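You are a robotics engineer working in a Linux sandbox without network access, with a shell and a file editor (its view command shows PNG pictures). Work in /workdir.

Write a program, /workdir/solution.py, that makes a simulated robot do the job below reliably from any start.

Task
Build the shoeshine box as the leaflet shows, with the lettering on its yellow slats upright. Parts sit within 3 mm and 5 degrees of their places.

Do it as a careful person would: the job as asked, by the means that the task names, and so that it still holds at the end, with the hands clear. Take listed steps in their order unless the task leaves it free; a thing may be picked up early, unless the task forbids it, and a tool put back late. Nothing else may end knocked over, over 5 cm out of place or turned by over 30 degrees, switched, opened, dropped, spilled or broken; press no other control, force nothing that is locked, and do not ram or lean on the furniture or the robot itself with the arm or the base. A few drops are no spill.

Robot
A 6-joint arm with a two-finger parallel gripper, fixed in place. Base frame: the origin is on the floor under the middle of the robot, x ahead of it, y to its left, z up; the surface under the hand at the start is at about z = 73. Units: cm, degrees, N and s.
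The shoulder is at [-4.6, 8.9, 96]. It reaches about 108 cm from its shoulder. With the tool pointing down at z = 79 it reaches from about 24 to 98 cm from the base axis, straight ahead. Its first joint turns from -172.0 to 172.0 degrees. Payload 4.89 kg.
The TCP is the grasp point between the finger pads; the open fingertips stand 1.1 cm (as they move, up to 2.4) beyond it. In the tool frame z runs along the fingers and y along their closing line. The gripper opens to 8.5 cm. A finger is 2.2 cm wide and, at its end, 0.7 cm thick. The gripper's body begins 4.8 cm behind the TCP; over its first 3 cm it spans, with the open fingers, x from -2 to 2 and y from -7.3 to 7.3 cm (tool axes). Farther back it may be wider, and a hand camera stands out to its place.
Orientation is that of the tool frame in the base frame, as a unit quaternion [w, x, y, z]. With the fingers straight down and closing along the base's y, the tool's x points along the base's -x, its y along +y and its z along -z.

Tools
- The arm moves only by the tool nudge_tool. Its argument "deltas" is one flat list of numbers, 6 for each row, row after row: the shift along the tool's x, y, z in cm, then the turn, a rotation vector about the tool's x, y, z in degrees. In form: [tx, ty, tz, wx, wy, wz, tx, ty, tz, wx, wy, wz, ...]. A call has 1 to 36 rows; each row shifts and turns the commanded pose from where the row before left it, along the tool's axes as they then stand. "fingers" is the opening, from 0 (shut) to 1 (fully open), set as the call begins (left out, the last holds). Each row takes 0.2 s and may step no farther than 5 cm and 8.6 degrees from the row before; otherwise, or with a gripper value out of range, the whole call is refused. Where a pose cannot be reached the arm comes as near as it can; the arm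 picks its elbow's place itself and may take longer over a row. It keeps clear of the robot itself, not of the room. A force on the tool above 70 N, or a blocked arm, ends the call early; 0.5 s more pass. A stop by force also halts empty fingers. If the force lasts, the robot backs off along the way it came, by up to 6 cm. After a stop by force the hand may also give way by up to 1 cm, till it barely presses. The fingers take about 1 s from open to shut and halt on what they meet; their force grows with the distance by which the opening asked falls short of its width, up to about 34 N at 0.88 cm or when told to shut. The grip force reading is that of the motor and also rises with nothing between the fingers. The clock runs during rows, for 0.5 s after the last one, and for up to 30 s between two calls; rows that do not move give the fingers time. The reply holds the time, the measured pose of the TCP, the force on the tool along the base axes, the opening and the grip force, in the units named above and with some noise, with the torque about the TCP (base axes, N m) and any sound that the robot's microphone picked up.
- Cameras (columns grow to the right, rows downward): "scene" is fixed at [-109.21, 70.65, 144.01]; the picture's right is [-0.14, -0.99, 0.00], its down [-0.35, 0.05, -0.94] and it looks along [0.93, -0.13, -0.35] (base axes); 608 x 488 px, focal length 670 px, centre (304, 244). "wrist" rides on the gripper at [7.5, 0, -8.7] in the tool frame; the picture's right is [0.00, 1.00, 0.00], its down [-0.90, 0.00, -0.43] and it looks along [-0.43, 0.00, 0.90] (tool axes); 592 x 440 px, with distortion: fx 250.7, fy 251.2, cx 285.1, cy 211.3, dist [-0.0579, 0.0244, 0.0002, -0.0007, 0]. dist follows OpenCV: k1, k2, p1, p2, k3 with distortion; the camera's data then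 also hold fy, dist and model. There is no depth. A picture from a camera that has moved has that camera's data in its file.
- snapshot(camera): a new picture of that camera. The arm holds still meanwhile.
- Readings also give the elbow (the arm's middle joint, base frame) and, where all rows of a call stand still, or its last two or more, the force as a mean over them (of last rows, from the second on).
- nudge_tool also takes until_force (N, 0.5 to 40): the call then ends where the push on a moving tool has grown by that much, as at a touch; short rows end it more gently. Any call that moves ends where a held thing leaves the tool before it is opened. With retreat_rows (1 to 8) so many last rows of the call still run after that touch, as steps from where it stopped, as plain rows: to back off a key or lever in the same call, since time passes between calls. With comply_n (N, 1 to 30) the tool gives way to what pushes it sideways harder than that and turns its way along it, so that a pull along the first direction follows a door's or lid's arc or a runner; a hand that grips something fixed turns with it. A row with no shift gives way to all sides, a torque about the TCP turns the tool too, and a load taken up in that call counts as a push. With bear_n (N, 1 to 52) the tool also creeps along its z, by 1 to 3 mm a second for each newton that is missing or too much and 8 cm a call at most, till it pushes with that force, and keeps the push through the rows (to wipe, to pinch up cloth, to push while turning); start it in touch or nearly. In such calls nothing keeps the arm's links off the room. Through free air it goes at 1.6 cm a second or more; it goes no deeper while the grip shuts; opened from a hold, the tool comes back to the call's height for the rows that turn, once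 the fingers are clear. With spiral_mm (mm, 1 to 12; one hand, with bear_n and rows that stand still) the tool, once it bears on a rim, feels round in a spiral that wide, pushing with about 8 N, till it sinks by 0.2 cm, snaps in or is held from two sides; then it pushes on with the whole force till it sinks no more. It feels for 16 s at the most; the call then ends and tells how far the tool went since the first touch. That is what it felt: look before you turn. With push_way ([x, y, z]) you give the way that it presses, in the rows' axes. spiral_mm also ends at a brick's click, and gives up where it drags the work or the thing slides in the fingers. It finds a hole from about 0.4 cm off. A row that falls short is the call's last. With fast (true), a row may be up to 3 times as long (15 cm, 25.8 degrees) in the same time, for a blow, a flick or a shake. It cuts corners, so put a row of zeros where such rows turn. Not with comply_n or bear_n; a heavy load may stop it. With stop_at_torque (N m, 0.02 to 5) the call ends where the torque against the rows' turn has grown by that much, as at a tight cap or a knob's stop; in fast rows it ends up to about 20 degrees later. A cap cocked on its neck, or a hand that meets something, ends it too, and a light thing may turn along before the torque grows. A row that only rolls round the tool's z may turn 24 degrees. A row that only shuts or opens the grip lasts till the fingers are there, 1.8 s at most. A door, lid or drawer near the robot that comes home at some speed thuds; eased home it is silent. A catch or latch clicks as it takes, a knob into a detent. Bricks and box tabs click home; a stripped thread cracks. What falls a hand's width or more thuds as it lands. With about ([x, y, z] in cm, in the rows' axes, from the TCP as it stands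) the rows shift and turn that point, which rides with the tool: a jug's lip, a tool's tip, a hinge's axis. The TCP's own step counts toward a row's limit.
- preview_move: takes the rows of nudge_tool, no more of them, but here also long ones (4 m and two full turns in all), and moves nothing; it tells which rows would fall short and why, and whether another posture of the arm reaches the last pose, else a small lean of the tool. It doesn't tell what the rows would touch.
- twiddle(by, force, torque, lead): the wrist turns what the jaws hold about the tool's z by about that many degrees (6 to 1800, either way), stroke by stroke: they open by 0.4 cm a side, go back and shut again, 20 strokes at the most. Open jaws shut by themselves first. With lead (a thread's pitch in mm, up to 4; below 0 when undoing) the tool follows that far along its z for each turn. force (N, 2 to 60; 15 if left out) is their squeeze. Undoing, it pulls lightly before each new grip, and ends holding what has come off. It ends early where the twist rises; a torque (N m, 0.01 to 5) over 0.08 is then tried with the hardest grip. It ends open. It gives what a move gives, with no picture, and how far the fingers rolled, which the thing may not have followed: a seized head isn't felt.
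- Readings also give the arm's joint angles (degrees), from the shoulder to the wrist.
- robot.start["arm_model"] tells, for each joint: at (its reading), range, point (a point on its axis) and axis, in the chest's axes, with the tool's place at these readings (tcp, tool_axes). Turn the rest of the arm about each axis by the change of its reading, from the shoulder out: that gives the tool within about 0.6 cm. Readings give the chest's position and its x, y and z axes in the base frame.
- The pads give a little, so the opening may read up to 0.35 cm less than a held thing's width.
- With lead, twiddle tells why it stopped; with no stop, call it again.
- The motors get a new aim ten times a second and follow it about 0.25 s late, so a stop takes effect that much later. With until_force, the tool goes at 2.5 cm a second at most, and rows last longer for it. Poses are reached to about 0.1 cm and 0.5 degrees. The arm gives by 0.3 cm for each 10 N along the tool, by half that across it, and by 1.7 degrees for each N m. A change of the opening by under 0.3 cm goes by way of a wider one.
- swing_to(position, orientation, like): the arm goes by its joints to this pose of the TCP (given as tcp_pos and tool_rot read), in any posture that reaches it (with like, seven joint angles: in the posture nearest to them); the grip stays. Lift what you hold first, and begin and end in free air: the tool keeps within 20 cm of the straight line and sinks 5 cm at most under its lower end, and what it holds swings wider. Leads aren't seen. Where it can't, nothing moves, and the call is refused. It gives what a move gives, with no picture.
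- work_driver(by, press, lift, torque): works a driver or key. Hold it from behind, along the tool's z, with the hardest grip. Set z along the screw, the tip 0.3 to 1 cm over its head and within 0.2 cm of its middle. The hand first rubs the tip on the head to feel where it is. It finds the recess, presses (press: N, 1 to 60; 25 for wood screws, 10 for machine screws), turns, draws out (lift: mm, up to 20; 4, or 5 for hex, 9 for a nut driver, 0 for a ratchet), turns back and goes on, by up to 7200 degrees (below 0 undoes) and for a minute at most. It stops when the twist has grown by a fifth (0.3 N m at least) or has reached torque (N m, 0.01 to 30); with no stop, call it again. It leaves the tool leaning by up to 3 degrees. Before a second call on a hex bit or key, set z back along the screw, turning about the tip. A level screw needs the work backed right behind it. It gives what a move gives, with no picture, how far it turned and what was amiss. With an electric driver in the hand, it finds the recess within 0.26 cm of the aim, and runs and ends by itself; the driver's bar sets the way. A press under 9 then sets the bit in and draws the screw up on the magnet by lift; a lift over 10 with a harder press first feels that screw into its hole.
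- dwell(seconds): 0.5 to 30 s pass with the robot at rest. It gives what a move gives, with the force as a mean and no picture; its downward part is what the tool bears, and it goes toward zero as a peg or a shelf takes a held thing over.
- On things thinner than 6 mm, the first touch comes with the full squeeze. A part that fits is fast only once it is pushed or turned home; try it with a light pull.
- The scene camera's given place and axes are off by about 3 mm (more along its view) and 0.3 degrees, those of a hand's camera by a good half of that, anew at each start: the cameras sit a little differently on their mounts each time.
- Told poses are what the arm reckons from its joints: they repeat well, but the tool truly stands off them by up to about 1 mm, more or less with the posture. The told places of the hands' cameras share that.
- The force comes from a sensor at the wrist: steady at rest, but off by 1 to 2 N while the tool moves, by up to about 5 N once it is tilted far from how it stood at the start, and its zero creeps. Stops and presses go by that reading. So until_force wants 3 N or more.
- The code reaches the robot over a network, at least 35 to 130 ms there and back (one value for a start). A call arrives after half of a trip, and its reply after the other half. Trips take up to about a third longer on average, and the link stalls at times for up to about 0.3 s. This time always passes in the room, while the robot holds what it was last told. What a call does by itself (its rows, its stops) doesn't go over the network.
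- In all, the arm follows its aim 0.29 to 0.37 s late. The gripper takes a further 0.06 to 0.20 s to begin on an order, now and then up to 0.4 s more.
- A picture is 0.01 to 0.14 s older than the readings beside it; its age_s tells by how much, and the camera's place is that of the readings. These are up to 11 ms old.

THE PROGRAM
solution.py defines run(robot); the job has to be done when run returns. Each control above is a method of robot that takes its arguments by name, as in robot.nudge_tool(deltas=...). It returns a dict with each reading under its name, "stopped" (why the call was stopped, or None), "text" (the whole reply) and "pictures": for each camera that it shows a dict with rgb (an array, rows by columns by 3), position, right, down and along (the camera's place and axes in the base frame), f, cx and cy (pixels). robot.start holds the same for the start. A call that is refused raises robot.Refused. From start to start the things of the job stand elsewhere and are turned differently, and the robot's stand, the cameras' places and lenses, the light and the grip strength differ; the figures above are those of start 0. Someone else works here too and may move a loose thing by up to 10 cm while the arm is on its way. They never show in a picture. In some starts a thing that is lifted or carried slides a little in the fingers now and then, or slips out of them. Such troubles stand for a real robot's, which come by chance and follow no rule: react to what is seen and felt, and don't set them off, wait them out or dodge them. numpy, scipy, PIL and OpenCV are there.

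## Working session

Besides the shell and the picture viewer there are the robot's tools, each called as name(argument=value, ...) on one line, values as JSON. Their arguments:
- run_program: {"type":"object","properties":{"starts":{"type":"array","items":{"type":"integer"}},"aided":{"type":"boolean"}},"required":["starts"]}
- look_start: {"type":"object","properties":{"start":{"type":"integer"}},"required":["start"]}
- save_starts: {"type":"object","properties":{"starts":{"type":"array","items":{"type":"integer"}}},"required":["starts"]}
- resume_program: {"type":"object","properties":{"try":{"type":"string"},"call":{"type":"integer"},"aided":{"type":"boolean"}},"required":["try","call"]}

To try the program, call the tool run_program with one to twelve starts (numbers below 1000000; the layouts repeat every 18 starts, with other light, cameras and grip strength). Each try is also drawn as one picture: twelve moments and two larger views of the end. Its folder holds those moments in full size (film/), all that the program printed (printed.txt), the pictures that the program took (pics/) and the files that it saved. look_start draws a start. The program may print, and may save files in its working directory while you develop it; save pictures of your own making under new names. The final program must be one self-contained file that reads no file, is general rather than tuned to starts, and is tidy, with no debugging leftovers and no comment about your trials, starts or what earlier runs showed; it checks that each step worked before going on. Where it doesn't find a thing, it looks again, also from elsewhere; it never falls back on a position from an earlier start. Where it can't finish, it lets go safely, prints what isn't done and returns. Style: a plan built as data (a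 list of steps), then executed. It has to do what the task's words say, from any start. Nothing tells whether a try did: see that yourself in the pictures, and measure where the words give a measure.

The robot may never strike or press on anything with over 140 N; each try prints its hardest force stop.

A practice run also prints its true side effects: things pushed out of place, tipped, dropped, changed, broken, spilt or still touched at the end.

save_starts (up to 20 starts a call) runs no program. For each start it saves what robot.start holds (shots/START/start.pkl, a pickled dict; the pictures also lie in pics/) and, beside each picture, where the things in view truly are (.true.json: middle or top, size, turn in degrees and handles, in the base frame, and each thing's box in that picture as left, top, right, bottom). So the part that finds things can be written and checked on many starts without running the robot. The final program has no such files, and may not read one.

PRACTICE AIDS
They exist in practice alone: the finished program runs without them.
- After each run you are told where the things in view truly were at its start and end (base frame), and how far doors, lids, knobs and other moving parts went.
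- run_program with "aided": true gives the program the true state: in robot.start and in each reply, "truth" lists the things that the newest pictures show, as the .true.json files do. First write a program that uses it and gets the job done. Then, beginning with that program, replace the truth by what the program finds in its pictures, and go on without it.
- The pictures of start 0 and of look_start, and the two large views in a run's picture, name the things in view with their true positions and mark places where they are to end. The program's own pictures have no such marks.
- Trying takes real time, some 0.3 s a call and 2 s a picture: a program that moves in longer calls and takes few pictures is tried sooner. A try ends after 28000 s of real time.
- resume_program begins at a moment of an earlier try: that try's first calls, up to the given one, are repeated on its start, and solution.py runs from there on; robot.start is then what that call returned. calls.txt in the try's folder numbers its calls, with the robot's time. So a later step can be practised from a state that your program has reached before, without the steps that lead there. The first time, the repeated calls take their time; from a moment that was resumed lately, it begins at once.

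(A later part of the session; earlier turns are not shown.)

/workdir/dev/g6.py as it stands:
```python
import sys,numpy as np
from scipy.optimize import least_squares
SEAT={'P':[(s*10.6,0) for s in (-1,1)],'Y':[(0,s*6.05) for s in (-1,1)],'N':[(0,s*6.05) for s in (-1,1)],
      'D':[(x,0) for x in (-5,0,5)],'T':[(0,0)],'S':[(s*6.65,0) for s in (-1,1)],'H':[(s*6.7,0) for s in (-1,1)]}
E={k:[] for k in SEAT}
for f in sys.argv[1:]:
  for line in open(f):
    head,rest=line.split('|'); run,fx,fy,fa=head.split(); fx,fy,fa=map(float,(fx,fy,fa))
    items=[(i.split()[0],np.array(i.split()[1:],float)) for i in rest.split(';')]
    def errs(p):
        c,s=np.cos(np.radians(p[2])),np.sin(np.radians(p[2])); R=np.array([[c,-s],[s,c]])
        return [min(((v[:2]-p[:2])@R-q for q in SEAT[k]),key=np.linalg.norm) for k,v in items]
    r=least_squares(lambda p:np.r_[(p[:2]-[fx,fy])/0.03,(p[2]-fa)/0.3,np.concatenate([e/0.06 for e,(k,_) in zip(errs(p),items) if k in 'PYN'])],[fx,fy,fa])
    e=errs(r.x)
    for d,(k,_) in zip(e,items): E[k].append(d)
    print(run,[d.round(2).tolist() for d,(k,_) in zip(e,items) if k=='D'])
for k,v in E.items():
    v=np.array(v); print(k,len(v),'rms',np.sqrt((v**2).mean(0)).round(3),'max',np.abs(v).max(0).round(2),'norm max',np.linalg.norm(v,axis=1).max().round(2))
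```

View /workdir/v/z125.png

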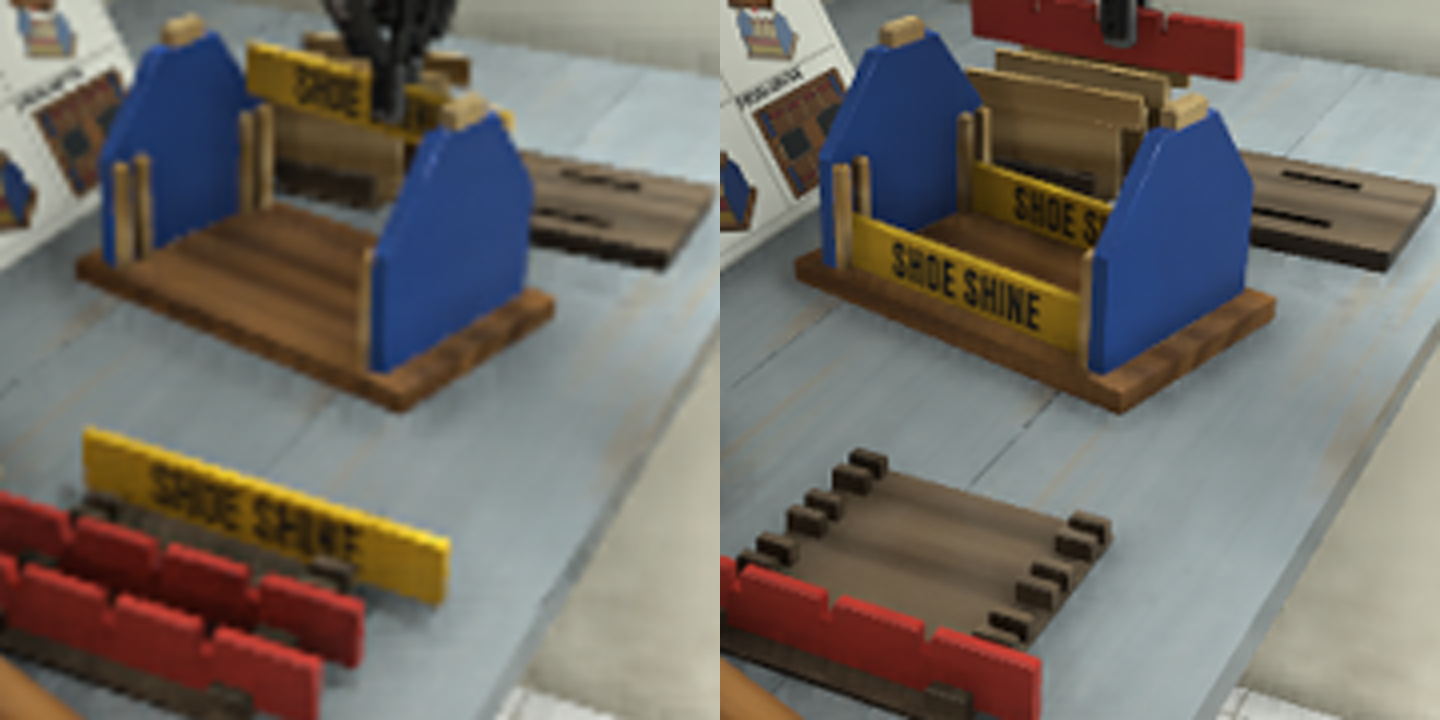

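run_program(starts=[130,131,132,133,134,135,136,137,138,139,140,141], aided=false)

```text
start 130: the program ran to its end; ended at 1424 s after 748 calls; force stops 0; side effects: none; picture: runs/028_start130/film.png
truly, at the start (base frame, cm): floor board middle [33.1, 36.0, 73.8], turned 39.0 degrees; end panel middle [42.9, 20.4, 81.4], turned -45.0 degrees; end panel middle [48.2, 15.1, 81.4], turned -45.0 degrees; yellow slat middle [20.4, 46.7, 74.7], turned 49.0 degrees; notched slat middle [8.9, 58.7, 75.2], turned 45.0 degrees; yellow slat middle [12.4, 52.5, 75.2], turned 49.0 degrees; notched slat middle [5.9, 65.8, 74.7], turned 43.0 degrees; divider middle [54.7, 33.9, 77.6], turned -45.0 degrees; divider middle [58.1, 30.5, 77.6], turned -45.0 degrees; divider middle [61.5, 27.2, 77.6], turned -45.0 degrees; top board middle [2.6, 69.8, 75.1], turned 45.0 degrees; sole tread middle [43.3, 52.7, 74.2], turned -46.0 degrees; heel tread middle [16.1, 82.9, 74.6], turned 111.0 degrees; leaflet middle [59.6, 61.2, 86.3], turned -45.0 degrees
truly, at the end (base frame, cm): floor board middle [33.2, 35.8, 73.8], turned 39.0 degrees; end panel middle [24.9, 29.1, 81.4], turned 39.0 degrees; end panel middle [41.4, 42.6, 81.4], turned -141.0 degrees; notched slat middle [37.0, 31.2, 79.8], turned 39.0 degrees; yellow slat middle [29.4, 40.6, 76.3], turned 39.0 degrees; notched slat middle [29.4, 40.6, 79.8], turned -141.0 degrees; divider middle [29.4, 32.7, 78.7], turned -141.0 degrees; divider middle [37.1, 39.0, 78.7], turned -141.0 degrees; divider middle [33.2, 35.9, 78.7], turned -141.0 degrees; top board middle [33.2, 35.9, 88.8], turned -141.0 degrees; sole tread middle [38.4, 40.0, 89.6], turned 39.0 degrees; heel tread middle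 [28.0, 31.7, 89.9], turned 40.0 degrees; leaflet middle [59.6, 61.2, 86.3], turned -45.0 degrees
second yellow slat: the yellow slat slipped out of the fingers
second yellow slat: the yellow slat slipped out of the fingers
second yellow slat: the fingers missed the yellow slat
first notched slat: the notched slat slipped out of the fingers
heel tread: the heel tread slipped out of the fingers
heel tread: the heel tread slipped out of the fingers
The shoeshine box is built.

start 131: the program ran to its end; ended at 1635 s after 641 calls; force stops 0; side effects: none; picture: runs/028_start131/film.png
truly, at the start (base frame, cm): floor board middle [55.8, 45.3, 73.8], turned 54.0 degrees; end panel middle [60.5, 23.9, 81.4], turned -45.0 degrees; end panel middle [65.8, 18.6, 81.4], turned -45.0 degrees; yellow slat middle [34.2, 49.8, 74.7], turned 31.0 degrees; notched slat middle [26.8, 62.5, 75.2], turned 45.0 degrees; yellow slat middle [30.0, 62.4, 75.2], turned 45.0 degrees; notched slat middle [20.5, 67.2, 74.7], turned 45.0 degrees; divider middle [72.4, 37.5, 77.6], turned -45.0 degrees; divider middle [75.8, 34.1, 77.6], turned -45.0 degrees; divider middle [79.2, 30.7, 77.6], turned -45.0 degrees; top board middle [13.4, 75.2, 73.7], turned -135.0 degrees; sole tread middle [49.7, 70.6, 74.2], turned 142.0 degrees; heel tread middle [33.3, 85.4, 74.5], turned 20.0 degrees
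truly, at the end (base frame, cm): floor board middle [55.9, 45.3, 73.8], turned 54.0 degrees; end panel middle [49.7, 36.7, 81.3], turned 54.0 degrees; end panel middle [62.1, 53.9, 81.4], turned -125.0 degrees; yellow slat middle [60.8, 41.9, 76.3], turned 54.0 degrees; notched slat middle [60.9, 41.8, 79.8], turned -126.0 degrees; yellow slat middle [51.0, 48.8, 76.3], turned 54.0 degrees; notched slat middle [51.1, 48.8, 79.8], turned 55.0 degrees; divider middle [53.1, 41.3, 78.7], turned -125.0 degrees; divider middle [59.0, 49.4, 78.7], turned -125.0 degrees; divider middle [56.1, 45.4, 78.7], turned -125.0 degrees; top board middle [56.0, 45.3, 88.8], turned -126.0 degrees; sole tread middle [49.2, 61.9, 74.2], turned -135.0 degrees; heel tread middle [33.3, 85.4, 74.5], turned 20.0 degrees
heel tread: the heel tread is not to be found
heel tread: the heel tread is not to be found
heel tread: the heel tread is not to be found
heel tread: the heel tread is not to be found
Not done: heel tread, sole tread

start 132: the program ran to its end; ended at 1022 s after 599 calls; force stops 0; side effects: none; picture: runs/028_start132/film.png
truly, at the start (base frame, cm): floor board middle [46.4, 33.0, 73.8], turned -33.0 degrees; end panel middle [60.5, 16.8, 81.4], turned -45.0 degrees; end panel middle [65.8, 11.5, 81.4], turned -45.0 degrees; yellow slat middle [34.5, 45.0, 73.4], turned 47.0 degrees; notched slat middle [25.5, 56.6, 75.2], turned 46.0 degrees; yellow slat middle [31.6, 51.3, 75.2], turned 44.0 degrees; notched slat middle [23.7, 58.7, 75.2], turned 45.0 degrees; divider middle [72.4, 30.4, 77.6], turned -45.0 degrees; divider middle [75.8, 27.0, 77.6], turned -45.0 degrees; divider middle [79.2, 23.6, 77.6], turned -45.0 degrees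; top board middle [13.5, 70.7, 74.5], turned 161.0 degrees; sole tread middle [40.8, 82.2, 74.2], turned -50.0 degrees; heel tread middle [55.7, 71.6, 74.5], turned -164.0 degrees
truly, at the end (base frame, cm): floor board middle [46.4, 33.1, 73.8], turned -33.0 degrees; end panel middle [55.4, 27.3, 81.3], turned 148.0 degrees; end panel middle [37.5, 38.7, 81.3], turned -33.0 degrees; yellow slat middle [49.7, 38.1, 76.3], turned 147.0 degrees; notched slat middle [49.7, 38.1, 79.8], turned 147.0 degrees; yellow slat middle [43.3, 27.9, 76.3], turned 147.0 degrees; notched slat middle [43.2, 27.9, 79.8], turned 147.0 degrees; divider middle [50.7, 30.4, 78.7], turned -33.0 degrees; divider middle [42.3, 35.9, 78.7], turned -33.0 degrees; divider middle [46.5, 33.0, 78.7], turned -33.0 degrees; top board middle [46.5, 33.0, 88.8], turned 147.0 degrees; sole tread middle [40.9, 36.5, 89.6], turned 147.0 degrees; heel tread middle [52.2, 29.3, 89.9], turned 148.0 degrees; leaflet middle [78.3, 54.7, 86.3], turned -39.0 degrees
second notched slat: the notched slat slipped out of the fingers
The shoeshine box is built.

start 133: the program ran to its end; ended at 925 s after 503 calls; force stops 0; side effects: none; picture: runs/028_start133/film.png
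truly, at the start (base frame, cm): floor board middle [29.4, 41.0, 73.8], turned 145.0 degrees; end panel middle [46.4, 23.9, 81.4], turned -45.0 degrees; end panel middle [51.7, 18.6, 81.4], turned -45.0 degrees; yellow slat middle [19.1, 56.2, 75.2], turned 45.0 degrees; notched slat middle [12.7, 62.5, 75.2], turned 45.0 degrees; yellow slat middle [15.9, 59.4, 75.2], turned 45.0 degrees; notched slat middle [5.9, 67.0, 74.2], turned 44.0 degrees; divider middle [58.3, 37.5, 77.6], turned -45.0 degrees; divider middle [61.7, 34.1, 77.6], turned -45.0 degrees; divider middle [65.1, 30.7, 77.6], turned -45.0 degrees; top board middle [6.1, 73.4, 75.1], turned 44.0 degrees; sole tread middle [40.0, 58.6, 74.2], turned -67.0 degrees; heel tread middle [28.8, 88.3, 74.5], turned -42.0 degrees
truly, at the end (base frame, cm): floor board middle [29.4, 41.0, 73.8], turned 145.0 degrees; end panel middle [38.2, 35.0, 81.4], turned 145.0 degrees; end panel middle [20.8, 47.1, 81.3], turned -35.0 degrees; yellow slat middle [32.9, 45.9, 76.3], turned 145.0 degrees; notched slat middle [32.9, 46.0, 79.8], turned 145.0 degrees; yellow slat middle [26.0, 36.1, 76.3], turned 145.0 degrees; notched slat middle [26.1, 36.0, 79.8], turned 145.0 degrees; divider middle [33.7, 38.2, 78.7], turned -35.0 degrees; divider middle [25.4, 43.9, 78.7], turned 145.0 degrees; divider middle [29.5, 41.0, 78.7], turned -35.0 degrees; top board middle [29.5, 41.0, 88.8], turned 145.0 degrees; sole tread middle [24.1, 44.8, 89.6], turned 145.0 degrees; heel tread middle [35.0, 37.1, 89.9], turned 145.0 degrees; leaflet middle [67.1, 63.3, 86.3], turned -36.0 degrees
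first end panel: the fingers missed the notched slat
The shoeshine box is built.

start 134: the program ran to its end; ended at 908 s after 491 calls; force stops 0; side effects: none; picture: runs/028_start134/film.png
truly, at the start (base frame, cm): floor board middle [43.7, 49.0, 73.8], turned 142.0 degrees; end panel middle [49.9, 27.4, 81.4], turned -45.0 degrees; end panel middle [55.2, 22.1, 81.4], turned -45.0 degrees; yellow slat middle [28.6, 58.8, 73.4], turned 57.0 degrees; notched slat middle [15.9, 63.0, 75.2], turned 45.0 degrees; yellow slat middle [19.4, 62.9, 75.2], turned 45.0 degrees; notched slat middle [9.1, 70.0, 74.7], turned 41.0 degrees; divider middle [61.8, 41.0, 77.6], turned -45.0 degrees; divider middle [65.2, 37.6, 77.6], turned -45.0 degrees; divider middle [68.6, 34.2, 77.6], turned -45.0 degrees; top board middle [3.0, 81.3, 73.7], turned 34.0 degrees; sole tread middle [35.0, 74.1, 74.5], turned -45.0 degrees; heel tread middle [40.4, 87.1, 74.5], turned 26.0 degrees
truly, at the end (base frame, cm): floor board middle [43.8, 49.0, 73.8], turned 143.0 degrees; end panel middle [52.2, 42.6, 81.4], turned 143.0 degrees; end panel middle [35.3, 55.5, 81.4], turned -37.0 degrees; yellow slat middle [47.4, 53.9, 76.3], turned 142.0 degrees; notched slat middle [47.4, 53.9, 79.8], turned 143.0 degrees; yellow slat middle [40.1, 44.3, 76.3], turned 143.0 degrees; notched slat middle [40.0, 44.3, 79.8], turned 143.0 degrees; divider middle [47.7, 46.1, 78.7], turned -38.0 degrees; divider middle [39.7, 52.1, 78.7], turned -37.0 degrees; divider middle [43.6, 49.1, 78.7], turned -37.0 degrees; top board middle [43.7, 49.0, 88.8], turned 143.0 degrees; sole tread middle [38.5, 53.0, 89.6], turned 142.0 degrees; heel tread middle [49.0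, 44.9, 89.9], turned 143.0 degrees; leaflet middle [66.5, 73.0, 86.3], turned -44.0 degrees
The shoeshine box is built.

start 135: the program ran to its end; ended at 926 s after 504 calls; force stops 0; side effects: none; picture: runs/028_start135/film.png
truly, at the start (base frame, cm): floor board middle [42.1, 45.9, 73.8], turned 113.0 degrees; end panel middle [53.5, 31.0, 81.4], turned -45.0 degrees; end panel middle [58.8, 25.7, 81.4], turned -45.0 degrees; yellow slat middle [31.7, 62.4, 73.4], turned 50.0 degrees; notched slat middle [19.8, 69.6, 75.2], turned 45.0 degrees; yellow slat middle [25.3, 66.2, 75.2], turned 44.0 degrees; notched slat middle [16.6, 72.8, 75.2], turned 45.0 degrees; divider middle [65.3, 44.5, 77.6], turned -45.0 degrees; divider middle [68.7, 41.2, 77.6], turned -45.0 degrees; divider middle [72.1, 37.8, 77.6], turned -45.0 degrees; top board middle [5.0, 79.7, 74.4], turned 80.0 degrees; sole tread middle [38.6, 77.7, 74.5], turned -45.0 degrees; heel tread middle [34.2, 90.9, 74.5], turned -178.0 degrees
truly, at the end (base frame, cm): floor board middle [42.0, 45.9, 73.8], turned 113.0 degrees; end panel middle [46.2, 36.2, 81.3], turned 113.0 degrees; end panel middle [37.8, 55.7, 81.4], turned -67.0 degrees; yellow slat middle [47.6, 48.2, 76.3], turned 113.0 degrees; notched slat middle [47.6, 48.3, 79.8], turned 113.0 degrees; yellow slat middle [36.5, 43.6, 76.3], turned 113.0 degrees; notched slat middle [36.5, 43.6, 79.8], turned 113.0 degrees; divider middle [43.9, 41.3, 78.7], turned -67.0 degrees; divider middle [40.1, 50.5, 78.7], turned -67.0 degrees; divider middle [42.1, 46.0, 78.7], turned -67.0 degrees; top board middle [42.0, 45.9, 88.8], turned 113.0 degrees; sole tread middle [39.5, 52.0, 89.6], turned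 113.0 degrees; heel tread middle [44.7, 39.8, 89.9], turned 114.0 degrees; leaflet middle [65.8, 78.2, 86.3], turned -54.0 degrees
The shoeshine box is built.

start 136: the program ran to its end; ended at 865 s after 483 calls; force stops 0; side effects: none; picture: runs/028_start136/film.png
truly, at the start (base frame, cm): floor board middle [45.0, 37.6, 73.8], turned -140.0 degrees; end panel middle [53.5, 16.8, 81.4], turned -45.0 degrees; end panel middle [58.8, 11.5, 81.4], turned -45.0 degrees; yellow slat middle [33.2, 46.6, 74.7], turned 38.0 degrees; notched slat middle [19.8, 55.5, 75.2], turned 45.0 degrees; yellow slat middle [22.9, 52.3, 75.2], turned 45.0 degrees; notched slat middle [16.6, 58.7, 75.2], turned 45.0 degrees; divider middle [65.3, 30.4, 77.6], turned -45.0 degrees; divider middle [68.7, 27.0, 77.6], turned -45.0 degrees; divider middle [72.1, 23.6, 77.6], turned -45.0 degrees; top board middle [13.2, 66.3, 75.1], turned 45.0 degrees; sole tread middle [38.6, 63.5, 74.5], turned -45.0 degrees; heel tread middle [37.6, 84.6, 74.5], turned -148.0 degrees; leaflet middle [71.0, 56.4, 86.3], turned -42.0 degrees
truly, at the end (base frame, cm): floor board middle [45.0, 37.6, 73.8], turned -140.0 degrees; end panel middle [36.9, 30.8, 81.3], turned 40.0 degrees; end panel middle [53.1, 44.5, 81.4], turned -140.0 degrees; yellow slat middle [48.9, 33.1, 76.3], turned 40.0 degrees; notched slat middle [48.9, 33.1, 79.8], turned 40.0 degrees; yellow slat middle [41.1, 42.3, 76.3], turned -140.0 degrees; notched slat middle [41.1, 42.3, 79.8], turned -140.0 degrees; divider middle [41.3, 34.4, 78.7], turned -140.0 degrees; divider middle [48.8, 41.1, 78.7], turned -140.0 degrees; divider middle [45.1, 37.8, 78.7], turned -140.0 degrees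; top board middle [45.0, 37.7, 88.8], turned 40.0 degrees; sole tread middle [50.0, 42.0, 89.6], turned 40.0 degrees; heel tread middle [39.8, 33.3, 89.9], turned 40.0 degrees; leaflet middle [71.0, 56.4, 86.3], turned -42.0 degrees
heel tread: the heel tread is not where it was
The shoeshine box is built.

start 137: the program ran to its end; ended at 831 s after 460 calls; force stops 0; side effects: none; picture: runs/028_start137/film.png
truly, at the start (base frame, cm): floor board middle [45.7, 32.4, 73.8], turned -147.0 degrees; end panel middle [57.0, 13.3, 81.4], turned -45.0 degrees; end panel middle [62.3, 8.0, 81.4], turned -45.0 degrees; yellow slat middle [32.4, 42.1, 74.7], turned 41.0 degrees; notched slat middle [23.3, 51.9, 75.2], turned 45.0 degrees; yellow slat middle [29.0, 48.8, 75.2], turned 45.0 degrees; notched slat middle [20.1, 55.1, 75.2], turned 45.0 degrees; divider middle [68.9, 26.9, 77.6], turned -45.0 degrees; divider middle [72.3, 23.5, 77.6], turned -45.0 degrees; divider middle [75.7, 20.1, 77.6], turned -45.0 degrees; top board middle [16.8, 62.7, 75.1], turned 45.0 degrees; sole tread middle [42.1, 60.0, 74.5], turned -45.0 degrees; heel tread middle [15.6, 77.8, 74.5], turned 77.0 degrees
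truly, at the end (base frame, cm): floor board middle [45.7, 32.4, 73.8], turned -147.0 degrees; end panel middle [36.8, 26.7, 81.3], turned 33.0 degrees; end panel middle [54.6, 38.2, 81.4], turned -147.0 degrees; yellow slat middle [42.4, 37.5, 76.3], turned 33.0 degrees; notched slat middle [42.5, 37.5, 79.8], turned -147.0 degrees; divider middle [41.6, 29.7, 78.7], turned -147.0 degrees; divider middle [50.0, 35.2, 78.7], turned -147.0 degrees; divider middle [45.7, 32.7, 78.7], turned -147.0 degrees; top board middle [45.7, 32.5, 88.8], turned 33.0 degrees; sole tread middle [51.4, 36.2, 89.6], turned 33.0 degrees; heel tread middle [40.1, 28.9, 89.9], turned 33.0 degrees; leaflet middle [76.0, 54.2, 86.3], turned -47.0 degrees
The shoeshine box is built.

start 138: the program ran to its end; ended at 877 s after 492 calls; force stops 0; side effects: none; picture: runs/028_start138/film.png
truly, at the start (base frame, cm): floor board middle [43.7, 40.2, 73.8], turned 55.0 degrees; end panel middle [46.4, 23.9, 81.4], turned -45.0 degrees; end panel middle [51.7, 18.6, 81.4], turned -45.0 degrees; yellow slat middle [32.6, 55.8, 74.7], turned 70.0 degrees; notched slat middle [14.5, 61.5, 75.2], turned 45.0 degrees; yellow slat middle [18.3, 58.8, 75.2], turned 49.0 degrees; notched slat middle [5.4, 66.5, 73.4], turned 45.0 degrees; divider middle [58.3, 37.5, 77.6], turned -45.0 degrees; divider middle [61.7, 34.1, 77.6], turned -45.0 degrees; divider middle [65.1, 30.7, 77.6], turned -45.0 degrees; top board middle [-2.7, 77.9, 73.7], turned -91.0 degrees; sole tread middle [28.4, 80.1, 74.2], turned -48.0 degrees; heel tread middle [35.1, 90.1, 74.5], turned 73.0 degrees
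truly, at the end (base frame, cm): floor board middle [43.7, 40.2, 73.8], turned 55.0 degrees; end panel middle [37.7, 31.6, 81.3], turned 55.0 degrees; end panel middle [49.8, 49.0, 81.4], turned -125.0 degrees; yellow slat middle [48.7, 36.9, 76.3], turned 55.0 degrees; notched slat middle [48.8, 36.9, 79.8], turned 55.0 degrees; divider middle [40.9, 36.3, 78.7], turned -125.0 degrees; divider middle [46.6, 44.4, 78.7], turned -125.0 degrees; divider middle [43.8, 40.3, 78.7], turned -125.0 degrees; top board middle [43.8, 40.3, 88.8], turned -125.0 degrees; sole tread middle [47.6, 45.7, 89.6], turned 55.0 degrees; heel tread middle [40.0, 34.8, 89.9], turned 56.0 degrees; leaflet middle [63.9, 64.5, 86.3], turned -56.0 degrees
The shoeshine box is built.

start 139: the program ran to its end; ended at 816 s after 449 calls; force stops 0; side effects: none; picture: runs/028_start139/film.png
truly, at the start (base frame, cm): floor board middle [43.4, 48.3, 73.8], turned -28.0 degrees; end panel middle [46.4, 23.9, 81.4], turned -45.0 degrees; end panel middle [51.7, 18.6, 81.4], turned -45.0 degrees; yellow slat middle [21.6, 53.3, 74.7], turned 54.0 degrees; notched slat middle [12.4, 59.9, 75.2], turned 45.0 degrees; yellow slat middle [17.9, 58.9, 75.3], turned 46.0 degrees; notched slat middle [9.5, 65.7, 75.2], turned 45.0 degrees; divider middle [58.3, 37.5, 77.6], turned -45.0 degrees; divider middle [61.7, 34.1, 77.6], turned -45.0 degrees; divider middle [65.1, 30.7, 77.6], turned -45.0 degrees; top board middle [5.5, 78.8, 74.9], turned -172.0 degrees; sole tread middle [31.5, 70.6, 74.5], turned -45.0 degrees; heel tread middle [37.8, 83.8, 74.5], turned 87.0 degrees
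truly, at the end (base frame, cm): floor board middle [43.5, 48.4, 73.8], turned -28.0 degrees; end panel middle [52.8, 43.4, 81.3], turned 152.0 degrees; end panel middle [34.1, 53.4, 81.4], turned -28.0 degrees; yellow slat middle [46.2, 53.8, 76.3], turned -28.0 degrees; notched slat middle [46.3, 53.7, 79.8], turned -28.0 degrees; yellow slat middle [40.6, 43.1, 76.3], turned 152.0 degrees; notched slat middle [40.7, 43.1, 79.8], turned 152.0 degrees; divider middle [47.9, 46.0, 78.7], turned -28.0 degrees; divider middle [39.1, 50.8, 78.7], turned -28.0 degrees; divider middle [43.5, 48.4, 78.7], turned -28.0 degrees; top board middle [43.5, 48.4, 88.8], turned -28.0 degrees; sole tread middle [37.7, 51.5, 89.6], turned 153.0 degrees; heel tread middle [49.5, 45.3, 89.9], turned 152.0 degrees; leaflet middle [67.5, 61.0, 86.3], turned -37.0 degrees
The shoeshine box is built.

start 140: the program ran to its end; ended at 800 s after 447 calls; force stops 0; side effects: none; picture: runs/028_start140/film.png
truly, at the start (base frame, cm): floor board middle [43.8, 42.2, 73.8], turned -152.0 degrees; end panel middle [46.4, 23.9, 81.4], turned -45.0 degrees; end panel middle [51.7, 18.6, 81.4], turned -45.0 degrees; yellow slat middle [30.6, 54.9, 74.7], turned 61.0 degrees; notched slat middle [12.7, 62.5, 75.2], turned 45.0 degrees; yellow slat middle [15.9, 59.4, 75.2], turned 45.0 degrees; notched slat middle [9.5, 65.7, 75.2], turned 45.0 degrees; divider middle [58.3, 37.5, 77.6], turned -45.0 degrees; divider middle [61.7, 34.1, 77.6], turned -45.0 degrees; divider middle [65.1, 30.7, 77.6], turned -45.0 degrees; top board middle [5.4, 79.9, 74.4], turned 47.0 degrees; sole tread middle [31.5, 70.6, 74.5], turned -45.0 degrees; heel tread middle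 [25.9, 84.2, 74.5], turned -11.0 degrees
truly, at the end (base frame, cm): floor board middle [43.8, 42.2, 73.8], turned -152.0 degrees; end panel middle [34.4, 37.3, 81.4], turned 28.0 degrees; end panel middle [53.2, 47.3, 81.4], turned -152.0 degrees; yellow slat middle [46.7, 37.0, 76.3], turned -152.0 degrees; notched slat middle [46.7, 37.0, 79.8], turned -152.0 degrees; yellow slat middle [41.1, 47.6, 76.3], turned 28.0 degrees; notched slat middle [41.0, 47.7, 79.8], turned 28.0 degrees; divider middle [39.4, 40.0, 78.7], turned -152.0 degrees; divider middle [48.3, 44.7, 78.7], turned -152.0 degrees; divider middle [43.9, 42.3, 78.7], turned -152.0 degrees; top board middle [43.8, 42.3, 88.8], turned -152.0 degrees; sole tread middle [49.8, 45.5, 89.6], turned 28.0 degrees; heel tread middle [38.0, 39.2, 89.9], turned 29.0 degrees; leaflet middle [58.7, 69.6, 86.3], turned -44.0 degrees
The shoeshine box is built.

start 141: the program ran to its end; ended at 1087 s after 593 calls; force stops 0; side effects: none; picture: runs/028_start141/film.png
truly, at the start (base frame, cm): floor board middle [40.2, 54.9, 73.8], turned -38.0 degrees; end panel middle [49.9, 34.5, 81.4], turned -45.0 degrees; end panel middle [55.2, 29.2, 81.4], turned -45.0 degrees; yellow slat middle [22.6, 66.8, 75.2], turned 45.0 degrees; notched slat middle [16.2, 73.2, 75.2], turned 45.0 degrees; yellow slat middle [19.6, 70.1, 75.2], turned 45.0 degrees; notched slat middle [10.3, 78.3, 73.6], turned 45.0 degrees; divider middle [61.8, 48.1, 77.6], turned -45.0 degrees; divider middle [65.2, 44.7, 77.6], turned -45.0 degrees; divider middle [68.6, 41.3, 77.6], turned -45.0 degrees; top board middle [15.9, 93.1, 74.7], turned -147.0 degrees; sole tread middle [35.0, 81.2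, 74.5], turned -45.0 degrees; heel tread middle [38.5, 91.0, 74.5], turned 18.0 degrees
truly, at the end (base frame, cm): floor board middle [40.3, 55.0, 73.8], turned -38.0 degrees; end panel middle [48.8, 48.6, 81.3], turned 142.0 degrees; end panel middle [32.0, 61.5, 81.3], turned -38.0 degrees; yellow slat middle [44.1, 59.8, 76.3], turned 142.0 degrees; notched slat middle [36.7, 50.2, 79.8], turned 142.0 degrees; yellow slat middle [36.7, 50.2, 76.3], turned 142.0 degrees; notched slat middle [44.1, 59.8, 79.8], turned -37.0 degrees; divider middle [44.5, 52.0, 78.7], turned -38.0 degrees; divider middle [36.6, 58.1, 78.7], turned 142.0 degrees; divider middle [40.6, 55.1, 78.7], turned 142.0 degrees; top board middle [40.4, 55.1, 88.8], turned -38.0 degrees; sole tread middle [35.1, 59.1, 89.6], turned 142.0 degrees; heel tread middle [45.7, 51.0, 89.9], turned 142.0 degrees; leaflet middle [71.8, 70.9, 86.3], turned -57.0 degrees
first yellow slat: the yellow slat slipped out of the fingers
top board: the top board slipped out of the fingers
The shoeshine box is built.
```

```bash
cd /workdir && cat > dev/end028.txt <<'E'
028_start130 33.2 35.8 39|P 24.9 29.1 81.4 39;P 41.4 42.6 81.4 -141;N 37.0 31.2 79.8 39;Y 29.4 40.6 76.3 39;N 29.4 40.6 79.8 -141;D 29.4 32.7 78.7 -141;D 37.1 39.0 78.7 -141;D 33.2 35.9 78.7 -141;T 33.2 35.9 88.8 -141;S 38.4 40.0 89.6 39;H 28.0 31.7 89.9 40
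028_start131 55.9 45.3 54.4|P 49.7 36.7 81.3 54;P 62.1 53.9 81.4 -125;Y 60.8 41.9 76.3 54;N 60.9 41.8 79.8 -126;Y 51.0 48.8 76.3 54;N 51.1 48.8 79.8 55;D 53.1 41.3 78.7 -125;D 59.0 49.4 78.7 -125;D 56.1 45.4 78.7 -125;T 56.0 45.3 88.8 -126
028_start132 46.4 33.1 -32.8|P 55.4 27.3 81.3 148;P 37.5 38.7 81.3 -33;Y 49.7 38.1 76.3 147;N 49.7 38.1 79.8 147;Y 43.3 27.9 76.3 147;N 43.2 27.9 79.8 147;D 50.7 30.4 78.7 -33;D 42.3 35.9 78.7 -33;D 46.5 33.0 78.7 -33;T 46.5 33.0 88.8 147;S 40.9 36.5 89.6 147;H 52.2 29.3 89.9 148
028_start133 29.4 41.0 145|P 38.2 35.0 81.4 145;P 20.8 47.1 81.3 -35;Y 32.9 45.9 76.3 145;N 32.9 46.0 79.8 145;Y 26.0 36.1 76.3 145;N 26.1 36.0 79.8 145;D 33.7 38.2 78.7 -35;D 25.4 43.9 78.7 145;D 29.5 41.0 78.7 -35;T 29.5 41.0 88.8 145;S 24.1 44.8 89.6 145;H 35.0 37.1 89.9 145
028_start134 43.8 49.0 142.7|P 52.2 42.6 81.4 143;P 35.3 55.5 81.4 -37;Y 47.4 53.9 76.3 142;N 47.4 53.9 79.8 143;Y 40.1 44.3 76.3 143;N 40.0 44.3 79.8 143;D 47.7 46.1 78.7 -38;D 39.7 52.1 78.7 -37;D 43.6 49.1 78.7 -37;T 43.7 49.0 88.8 143;S 38.5 53.0 89.6 142;H 49.0 44.9 89.9 143
028_start135 42.0 45.9 113|P 46.2 36.2 81.3 113;P 37.8 55.7 81.4 -67;Y 47.6 48.2 76.3 113;N 47.6 48.3 79.8 113;Y 36.5 43.6 76.3 113;N 36.5 43.6 79.8 113;D 43.9 41.3 78.7 -67;D 40.1 50.5 78.7 -67;D 42.1 46.0 78.7 -67;T 42.0 45.9 88.8 113;S 39.5 52.0 89.6 113;H 44.7 39.8 89.9 114
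028_start136 45.0 37.6 40|P 36.9 30.8 81.3 40;P 53.1 44.5 81.4 -140;Y 48.9 33.1 76.3 40;N 48.9 33.1 79.8 40;Y 41.1 42.3 76.3 -140;N 41.1 42.3 79.8 -140;D 41.3 34.4 78.7 -140;D 48.8 41.1 78.7 -140;D 45.1 37.8 78.7 -140;T 45.0 37.7 88.8 40;S 50.0 42.0 89.6 40;H 39.8 33.3 89.9 40
028_start137 45.7 32.4 33|P 36.8 26.7 81.3 33;P 54.6 38.2 81.4 -147;Y 42.4 37.5 76.3 33;N 42.5 37.5 79.8 -147;D 41.6 29.7 78.7 -147;D 50.0 35.2 78.7 -147;D 45.7 32.7 78.7 -147;T 45.7 32.5 88.8 33;S 51.4 36.2 89.6 33;H 40.1 28.9 89.9 33
028_start138 43.7 40.2 55|P 37.7 31.6 81.3 55;P 49.8 49.0 81.4 -125;Y 48.7 36.9 76.3 55;N 48.8 36.9 79.8 55;D 40.9 36.3 78.7 -125;D 46.6 44.4 78.7 -125;D 43.8 40.3 78.7 -125;T 43.8 40.3 88.8 -125;S 47.6 45.7 89.6 55;H 40.0 34.8 89.9 56
028_start139 43.5 48.4 -28|P 52.8 43.4 81.3 152;P 34.1 53.4 81.4 -28;Y 46.2 53.8 76.3 -28;N 46.3 53.7 79.8 -28;Y 40.6 43.1 76.3 152;N 40.7 43.1 79.8 152;D 47.9 46.0 78.7 -28;D 39.1 50.8 78.7 -28;D 43.5 48.4 78.7 -28;T 43.5 48.4 88.8 -28;S 37.7 51.5 89.6 153;H 49.5 45.3 89.9 152
028_start140 43.8 42.2 28|P 34.4 37.3 81.4 28;P 53.2 47.3 81.4 -152;Y 46.7 37.0 76.3 -152;N 46.7 37.0 79.8 -152;Y 41.1 47.6 76.3 28;N 41.0 47.7 79.8 28;D 39.4 40.0 78.7 -152;D 48.3 44.7 78.7 -152;D 43.9 42.3 78.7 -152;T 43.8 42.3 88.8 -152;S 49.8 45.5 89.6 28;H 38.0 39.2 89.9 29
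028_start141 40.3 55.0 -37.7|P 48.8 48.6 81.3 142;P 32.0 61.5 81.3 -38;Y 44.1 59.8 76.3 142;N 36.7 50.2 79.8 142;Y 36.7 50.2 76.3 142;N 44.1 59.8 79.8 -37;D 44.5 52.0 78.7 -38;D 36.6 58.1 78.7 142;D 40.6 55.1 78.7 142;T 40.4 55.1 88.8 -38;S 35.1 59.1 89.6 142;H 45.7 51.0 89.9 142
E
python3 dev/g6.py dev/end028.txt; python3 dev/check.py dev/end028.txt | cut -c1-200; ls runs/028_start131/pics/*.png | wc -l; ls runs/028_start131/pics | sort -n | grep png | head -50 | tr '\n' ' '
```

```text
028_start130 [[0.07, -0.05], [0.02, -0.02], [0.04, 0.04]]
028_start131 [[0.1, -0.04], [0.12, -0.12], [0.18, -0.09]]
028_start132 [[0.01, 0.06], [-0.03, 0.19], [0.07, -0.0]]
028_start133 [[-0.09, -0.12], [-0.02, -0.06], [-0.05, -0.02]]
028_start134 [[0.08, -0.05], [0.08, 0.04], [0.16, 0.06]]
028_start135 [[0.01, 0.08], [-0.03, -0.03], [0.04, -0.1]]
028_start136 [[0.08, -0.1], [0.13, 0.18], [0.17, 0.05]]
028_start137 [[0.07, -0.05], [0.11, 0.01], [0.15, 0.24]]
028_start138 [[0.13, 0.07], [0.04, -0.0], [0.07, -0.03]]
028_start139 [[0.04, -0.05], [0.02, 0.06], [0.03, 0.01]]
028_start140 [[0.02, 0.07], [0.09, 0.05], [0.08, -0.01]]
028_start141 [[0.12, 0.14], [0.14, 0.15], [0.14, 0.22]]
P 24 rms [0.033 0.039] max [0.09 0.07] norm max 0.09
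Y 21 rms [0.06  0.044] max [0.12 0.1 ] norm max 0.12
N 22 rms [0.056 0.044] max [0.12 0.1 ] norm max 0.13
D 36 rms [0.092 0.096] max [0.18 0.24] norm max 0.28
T 12 rms [0.041 0.052] max [0.07 0.1 ] norm max 0.1
S 11 rms [0.094 0.064] max [0.18 0.1 ] norm max 0.2
H 11 rms [0.085 0.069] max [0.17 0.12] norm max 0.18
028_start130 11 parts; worst 0.14 P [0.05 0.12 0.05] worst turn 1.0 >0.2: []
028_start131 10 parts; worst 0.22 D [ 0.2 -0.1  0. ] worst turn 0.5999999999999943 >0.2: [('D', [0.2, -0.1, 0.0])]
028_start132 12 parts; worst 0.24 H [ 0.23 -0.05  0.  ] worst turn 0.8000000000000114 >0.2: [('Y', [0.21, -0.0, -0.05]), ('S', [0.19, -0.12, 0.0]), ('H', [0.23, -0.05, 0.0])]
028_start133 12 parts; worst 0.22 D [-0.13 -0.17  0.  ] worst turn 0.0 >0.2: [('D', [-0.13, -0.17, 0.0])]
028_start134 12 parts; worst 0.22 D [0.22 0.04 0.  ] worst turn 0.6999999999999886 >0.2: [('D', [0.22, 0.04, 0.0])]
028_start135 12 parts; worst 0.14 D [ 0.05 -0.13  0.  ] worst turn 1.0 >0.2: []
028_start136 12 parts; worst 0.29 D [0.16 0.24 0.  ] worst turn 0.0 >0.2: [('D', [0.16, 0.24, 0.0]), ('D', [0.21, 0.09, 0.0])]
028_start137 10 parts; worst 0.3 D [0.16 0.25 0.  ] worst turn 0.0 >0.2: [('D', [0.16, 0.25, 0.0]), ('S', [0.2, 0.08, 0.0])]
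028_start138 10 parts; worst 0.23 N [ 0.22 -0.02 -0.05] worst turn 1.0 >0.2: [('N', [0.22, -0.02, -0.05]), ('D', [0.2, 0.06, 0.0])]
028_start139 12 parts; worst 0.16 Y [-0.15 -0.01 -0.05] worst turn 1.0 >0.2: []
028_start140 12 parts; worst 0.22 S [0.2 0.1 0. ] worst turn 1.0 >0.2: [('S', [0.2, 0.1, 0.0])]
028_start141 12 parts; worst 0.32 D [0.18 0.26 0.  ] worst turn 0.7000000000000028 >0.2: [('D', [0.16, 0.19, 0.0]), ('D', [0.18, 0.19, 0.0]), ('D', [0.18, 0.26, 0.0])]
221
000_scene.png 000_wrist.png 002_wrist.png 004_wrist.png 007_wrist.png 009_wrist.png 012_wrist.png 014_wrist.png 017_wrist.png 019_wrist.png 022_wrist.png 025_wrist.png 027_wrist.png 030_wrist.png 032_wrist.png 035_wrist.png 037_wrist.png 041_wrist.png 044_wrist.png 046_wrist.png 050_wrist.png 051_scene.png 056_wrist.png 059_wrist.png 066_wrist.png 067_scene.png 071_wrist.png 072_scene.png 081_wrist.png 084_wrist.png 087_wrist.png 089_wrist.png 091_wrist.png 095_wrist.png 098_wrist.png 105_wrist.png 106_scene.png 109_wrist.png 110_scene.png 118_wrist.png 119_scene.png 122_wrist.png 123_scene.png 127_wrist.png 130_wrist.png 137_wrist.png 138_scene.png 141_wrist.png 142_scene.png 151_wrist.png 
```

View /workdir/runs/028_start131/film.png

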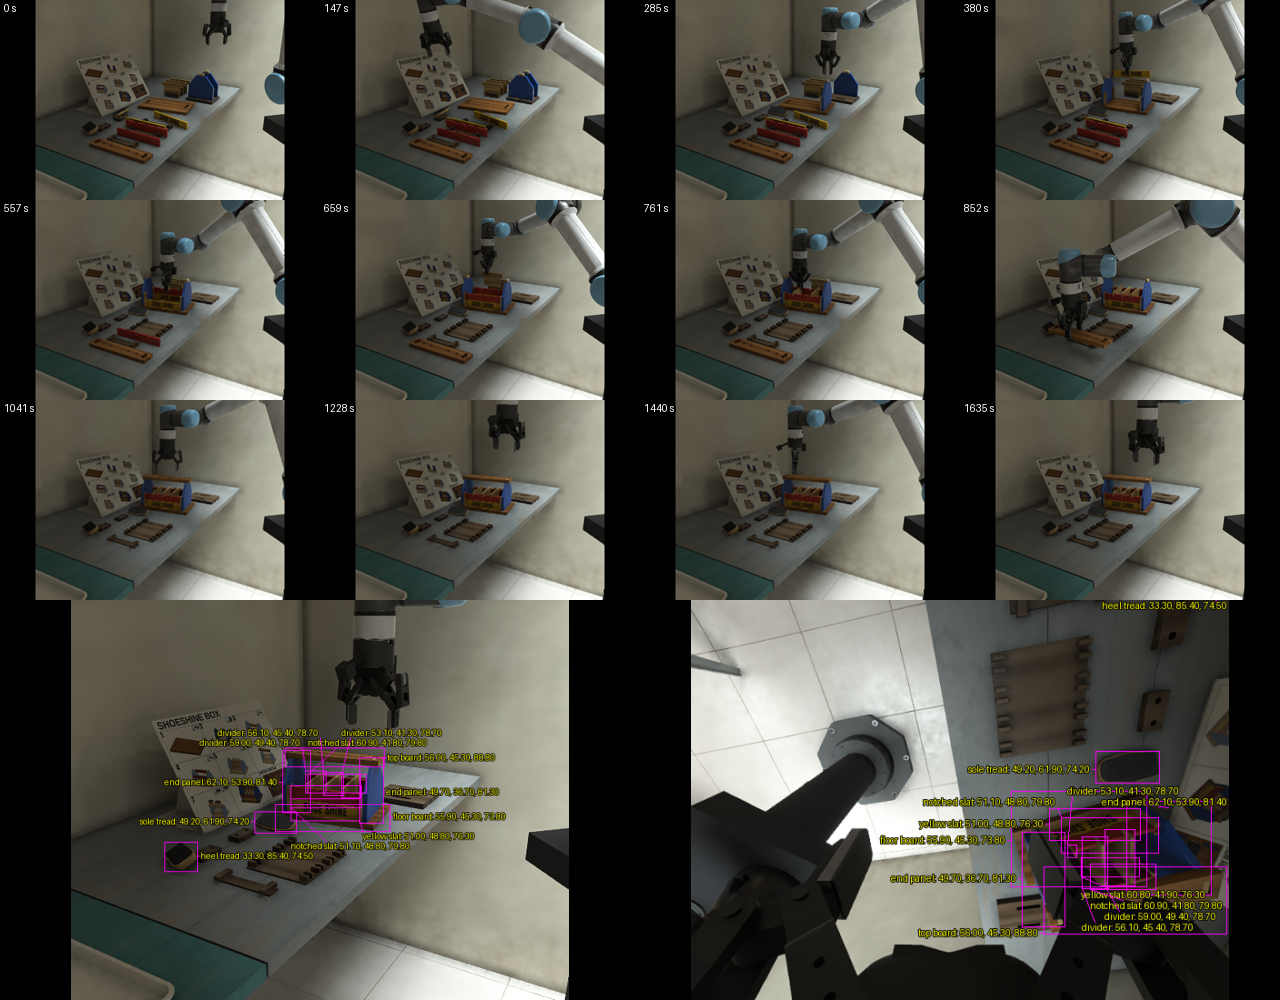

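```bash
cd /workdir && cat dev/rl.py | head -70; echo ------; cat dev/rs.py; echo; cat runs/028_start131/pics/004_wrist.json; echo; head -12 runs/028_start131/calls.txt
```

```text
# replays check_load on saved shots: rl.py RUN...
import sys; _a=sys.argv[1:]; sys.argv=sys.argv[:1]; __name__='x'
exec(open('/workdir/dev/show.py').read())
import types
def rebuild(run):
    states,table,racks,cams=pickle.load(open(f'/workdir/runs/{run}/states.pkl','rb'))
    C={}
    for k,(m,b) in cams.items():
        c=Camera(None); c.mount=m; c.balance=b
        c.belief=(m,certainty(0.02,0.1,lever=32*Z) if k=='wrist' else certainty(0.12,0.3,lever=apply(inv(next(s for s in shots(run).values() if s["camera"]=="scene")["told"]),next(p[1] for p in states[max(states)]["parts"] if p[0]=="floor board")[:3,3]))); C[k]=c
    return states,table,racks,C
def room_at(st,table,racks):
    room=Room(None); room.table,room.racks=table,racks
    for p,(n,T,lost,moves,doubts) in zip(room.parts,st['parts']): p.T,p.lost,p.moves,p.doubts=T,lost,moves,doubts
    room.leaflet=Thing(LEAFLET,st['leaflet']); room.bumps=st['bumps']
    room.built={s:room.parts[st['built'][s.name]] for s in PLAN if s.name in st['built']}
    return room
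def eyes_at(st,table,racks,C,tool):
    room=room_at(st,table,racks); arm=types.SimpleNamespace(tool=tool); hand=Hand(arm,room)
    if st['held']:
        hand.held=room.parts[st['held'][0]]; hand.grip=Grip(**{'swings':False,**st['held'][1]}); hand.held.T=tool@hand.grip.hold
    e=Eyes(None,hand); e.cameras=C; return e
def view_of(s,C):
    v=mkview(s); v.device=C[s['camera']]; return v
def delta(A,B,shape): return (apply(B,shape.middle)-apply(A,shape.middle)).round(2), np.degrees(rotvec(B@inv(A))).round(1)
if _a and _a[0]!='lib':
  only=os.environ.get('ONLY')
  for run in _a:
    S=shots(run); states,table,racks,C=rebuild(run); calls=sorted(S); chain=None; last=None
    for c,d in zip(calls,calls[1:]):
        st=states[c]
        if not st['held']: chain=None; continue
        if d==c+1 and S[d]['camera']=='scene':
            e=eyes_at(st,table,racks,C,S[c]['tool']); h=e.hand
            if only and only not in h.held.shape.name: continue
            H0=h.grip.hold
            if chain is None: first=H0; chain=(H0,h.grip.bite); print()
            flip=min(h.held.shape.flips,key=lambda f:gap(chain[0]@f,H0)[1]); first=first@flip
            h.grip.hold,h.grip.bite=chain[0]@flip,chain[1]; h.held.T=S[c]['tool']@h.grip.hold
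            views=[view_of(S[c],C),view_of(S[d],C)]; t=time.time()
            e.check_load(views); chain=(h.grip.hold,h.grip.bite)
            nxt=states[calls[calls.index(d)+1]] if d!=calls[-1] else None
            old=nxt['held'][1]['hold'] if nxt and nxt['held'] else None
            if old is not None: old=min((old@f for f in h.held.shape.flips),key=lambda T:gap(T,first)[1])
            print(run[-2:],d,h.held.shape.name[:7],'pitch',round(heading(-S[c]['tool'][2,[2,0]])),'new',*delta(first,h.grip.hold,h.held.shape),[round(float(agreement(h.held,[v],e.room.things)[0]),2) for v in views],'old',*(delta(first,old,h.held.shape) if old is not None else ()),f'{time.time()-t:.1f}s')
------
# replays the first search after each slip: rs.py RUN...
import sys; _b=sys.argv[1:]; sys.argv=['x','lib']
exec(open('/workdir/dev/rl.py').read())
import re
for run in _b:
    S=shots(run); states,table,racks,C=rebuild(run); lines=open(f'/workdir/runs/{run}/log.txt').read().split('\n')
    for i,l in enumerate(lines):
        if 'slipped out' not in l: continue
        c=int(re.match(r'\[(\d+)',l)[1]); calls=[k for k in sorted(S) if k>c][:4]
        name=re.search(r': the (.*) slipped',l)[1]
        tr=[m for m in lines[max(0,i-6):i+3] if 'TRUTH '+name in m]
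        if len(calls)<4 or any(S[k]['camera']!='wrist' for k in calls) or calls[-1]>c+14: continue
        e=eyes_at(states[calls[0]],table,racks,C,S[calls[-1]]['tool']); views=[view_of(S[k],C) for k in calls]
        lost=[p for p in e.room.parts if p.lost]; point=np.mean([S[k]['tool'][:3,3] for k in calls],0); t=time.time(); point=point+float(os.environ.get('OFF',0))
        e.review(views,point,23.0,float(os.environ.get('LEAST',0.45)))
        print(run,c,tr[-1].split('TRUTH')[1].split('off')[0] if tr else name,'=>',*[('LOST' if p.lost else f'{p.middle.round(1)} tilt {np.degrees(np.arccos(p.T[2,2])):.0f} q {agreement(p,views,e.room.things)[0]:.2f}') for p in lost if p.shape.name==name],f'{time.time()-t:.0f}s',flush=True)

{"position": [40.15, 28.58, 112.52], "right": [-0.6424, 0.7664, -0.0007], "down": [0.6909, 0.5796, 0.4322], "along": [0.3316, 0.2771, -0.9018], "f": 250.7, "cx": 285.1, "cy": 211.3, "fy": 251.2, "dist": [-0.0579, 0.0244, 0.0002, -0.0007, 0], "model": "radial", "age_s": 0.097}
1 1.6 s nudge_tool
2 1.6 s snapshot
3 4.9 s nudge_tool
4 4.9 s snapshot
5 8.2 s nudge_tool
6 8.2 s snapshot
7 11.4 s nudge_tool
8 11.5 s snapshot
9 15.9 s nudge_tool
10 16.0 s snapshot
11 19.2 s nudge_tool
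12 19.2 s snapshot
```

save_starts(starts=[131])

```text
shots/131: start.pkl, pics/000_scene.true.json, pics/000_wrist.true.json
```

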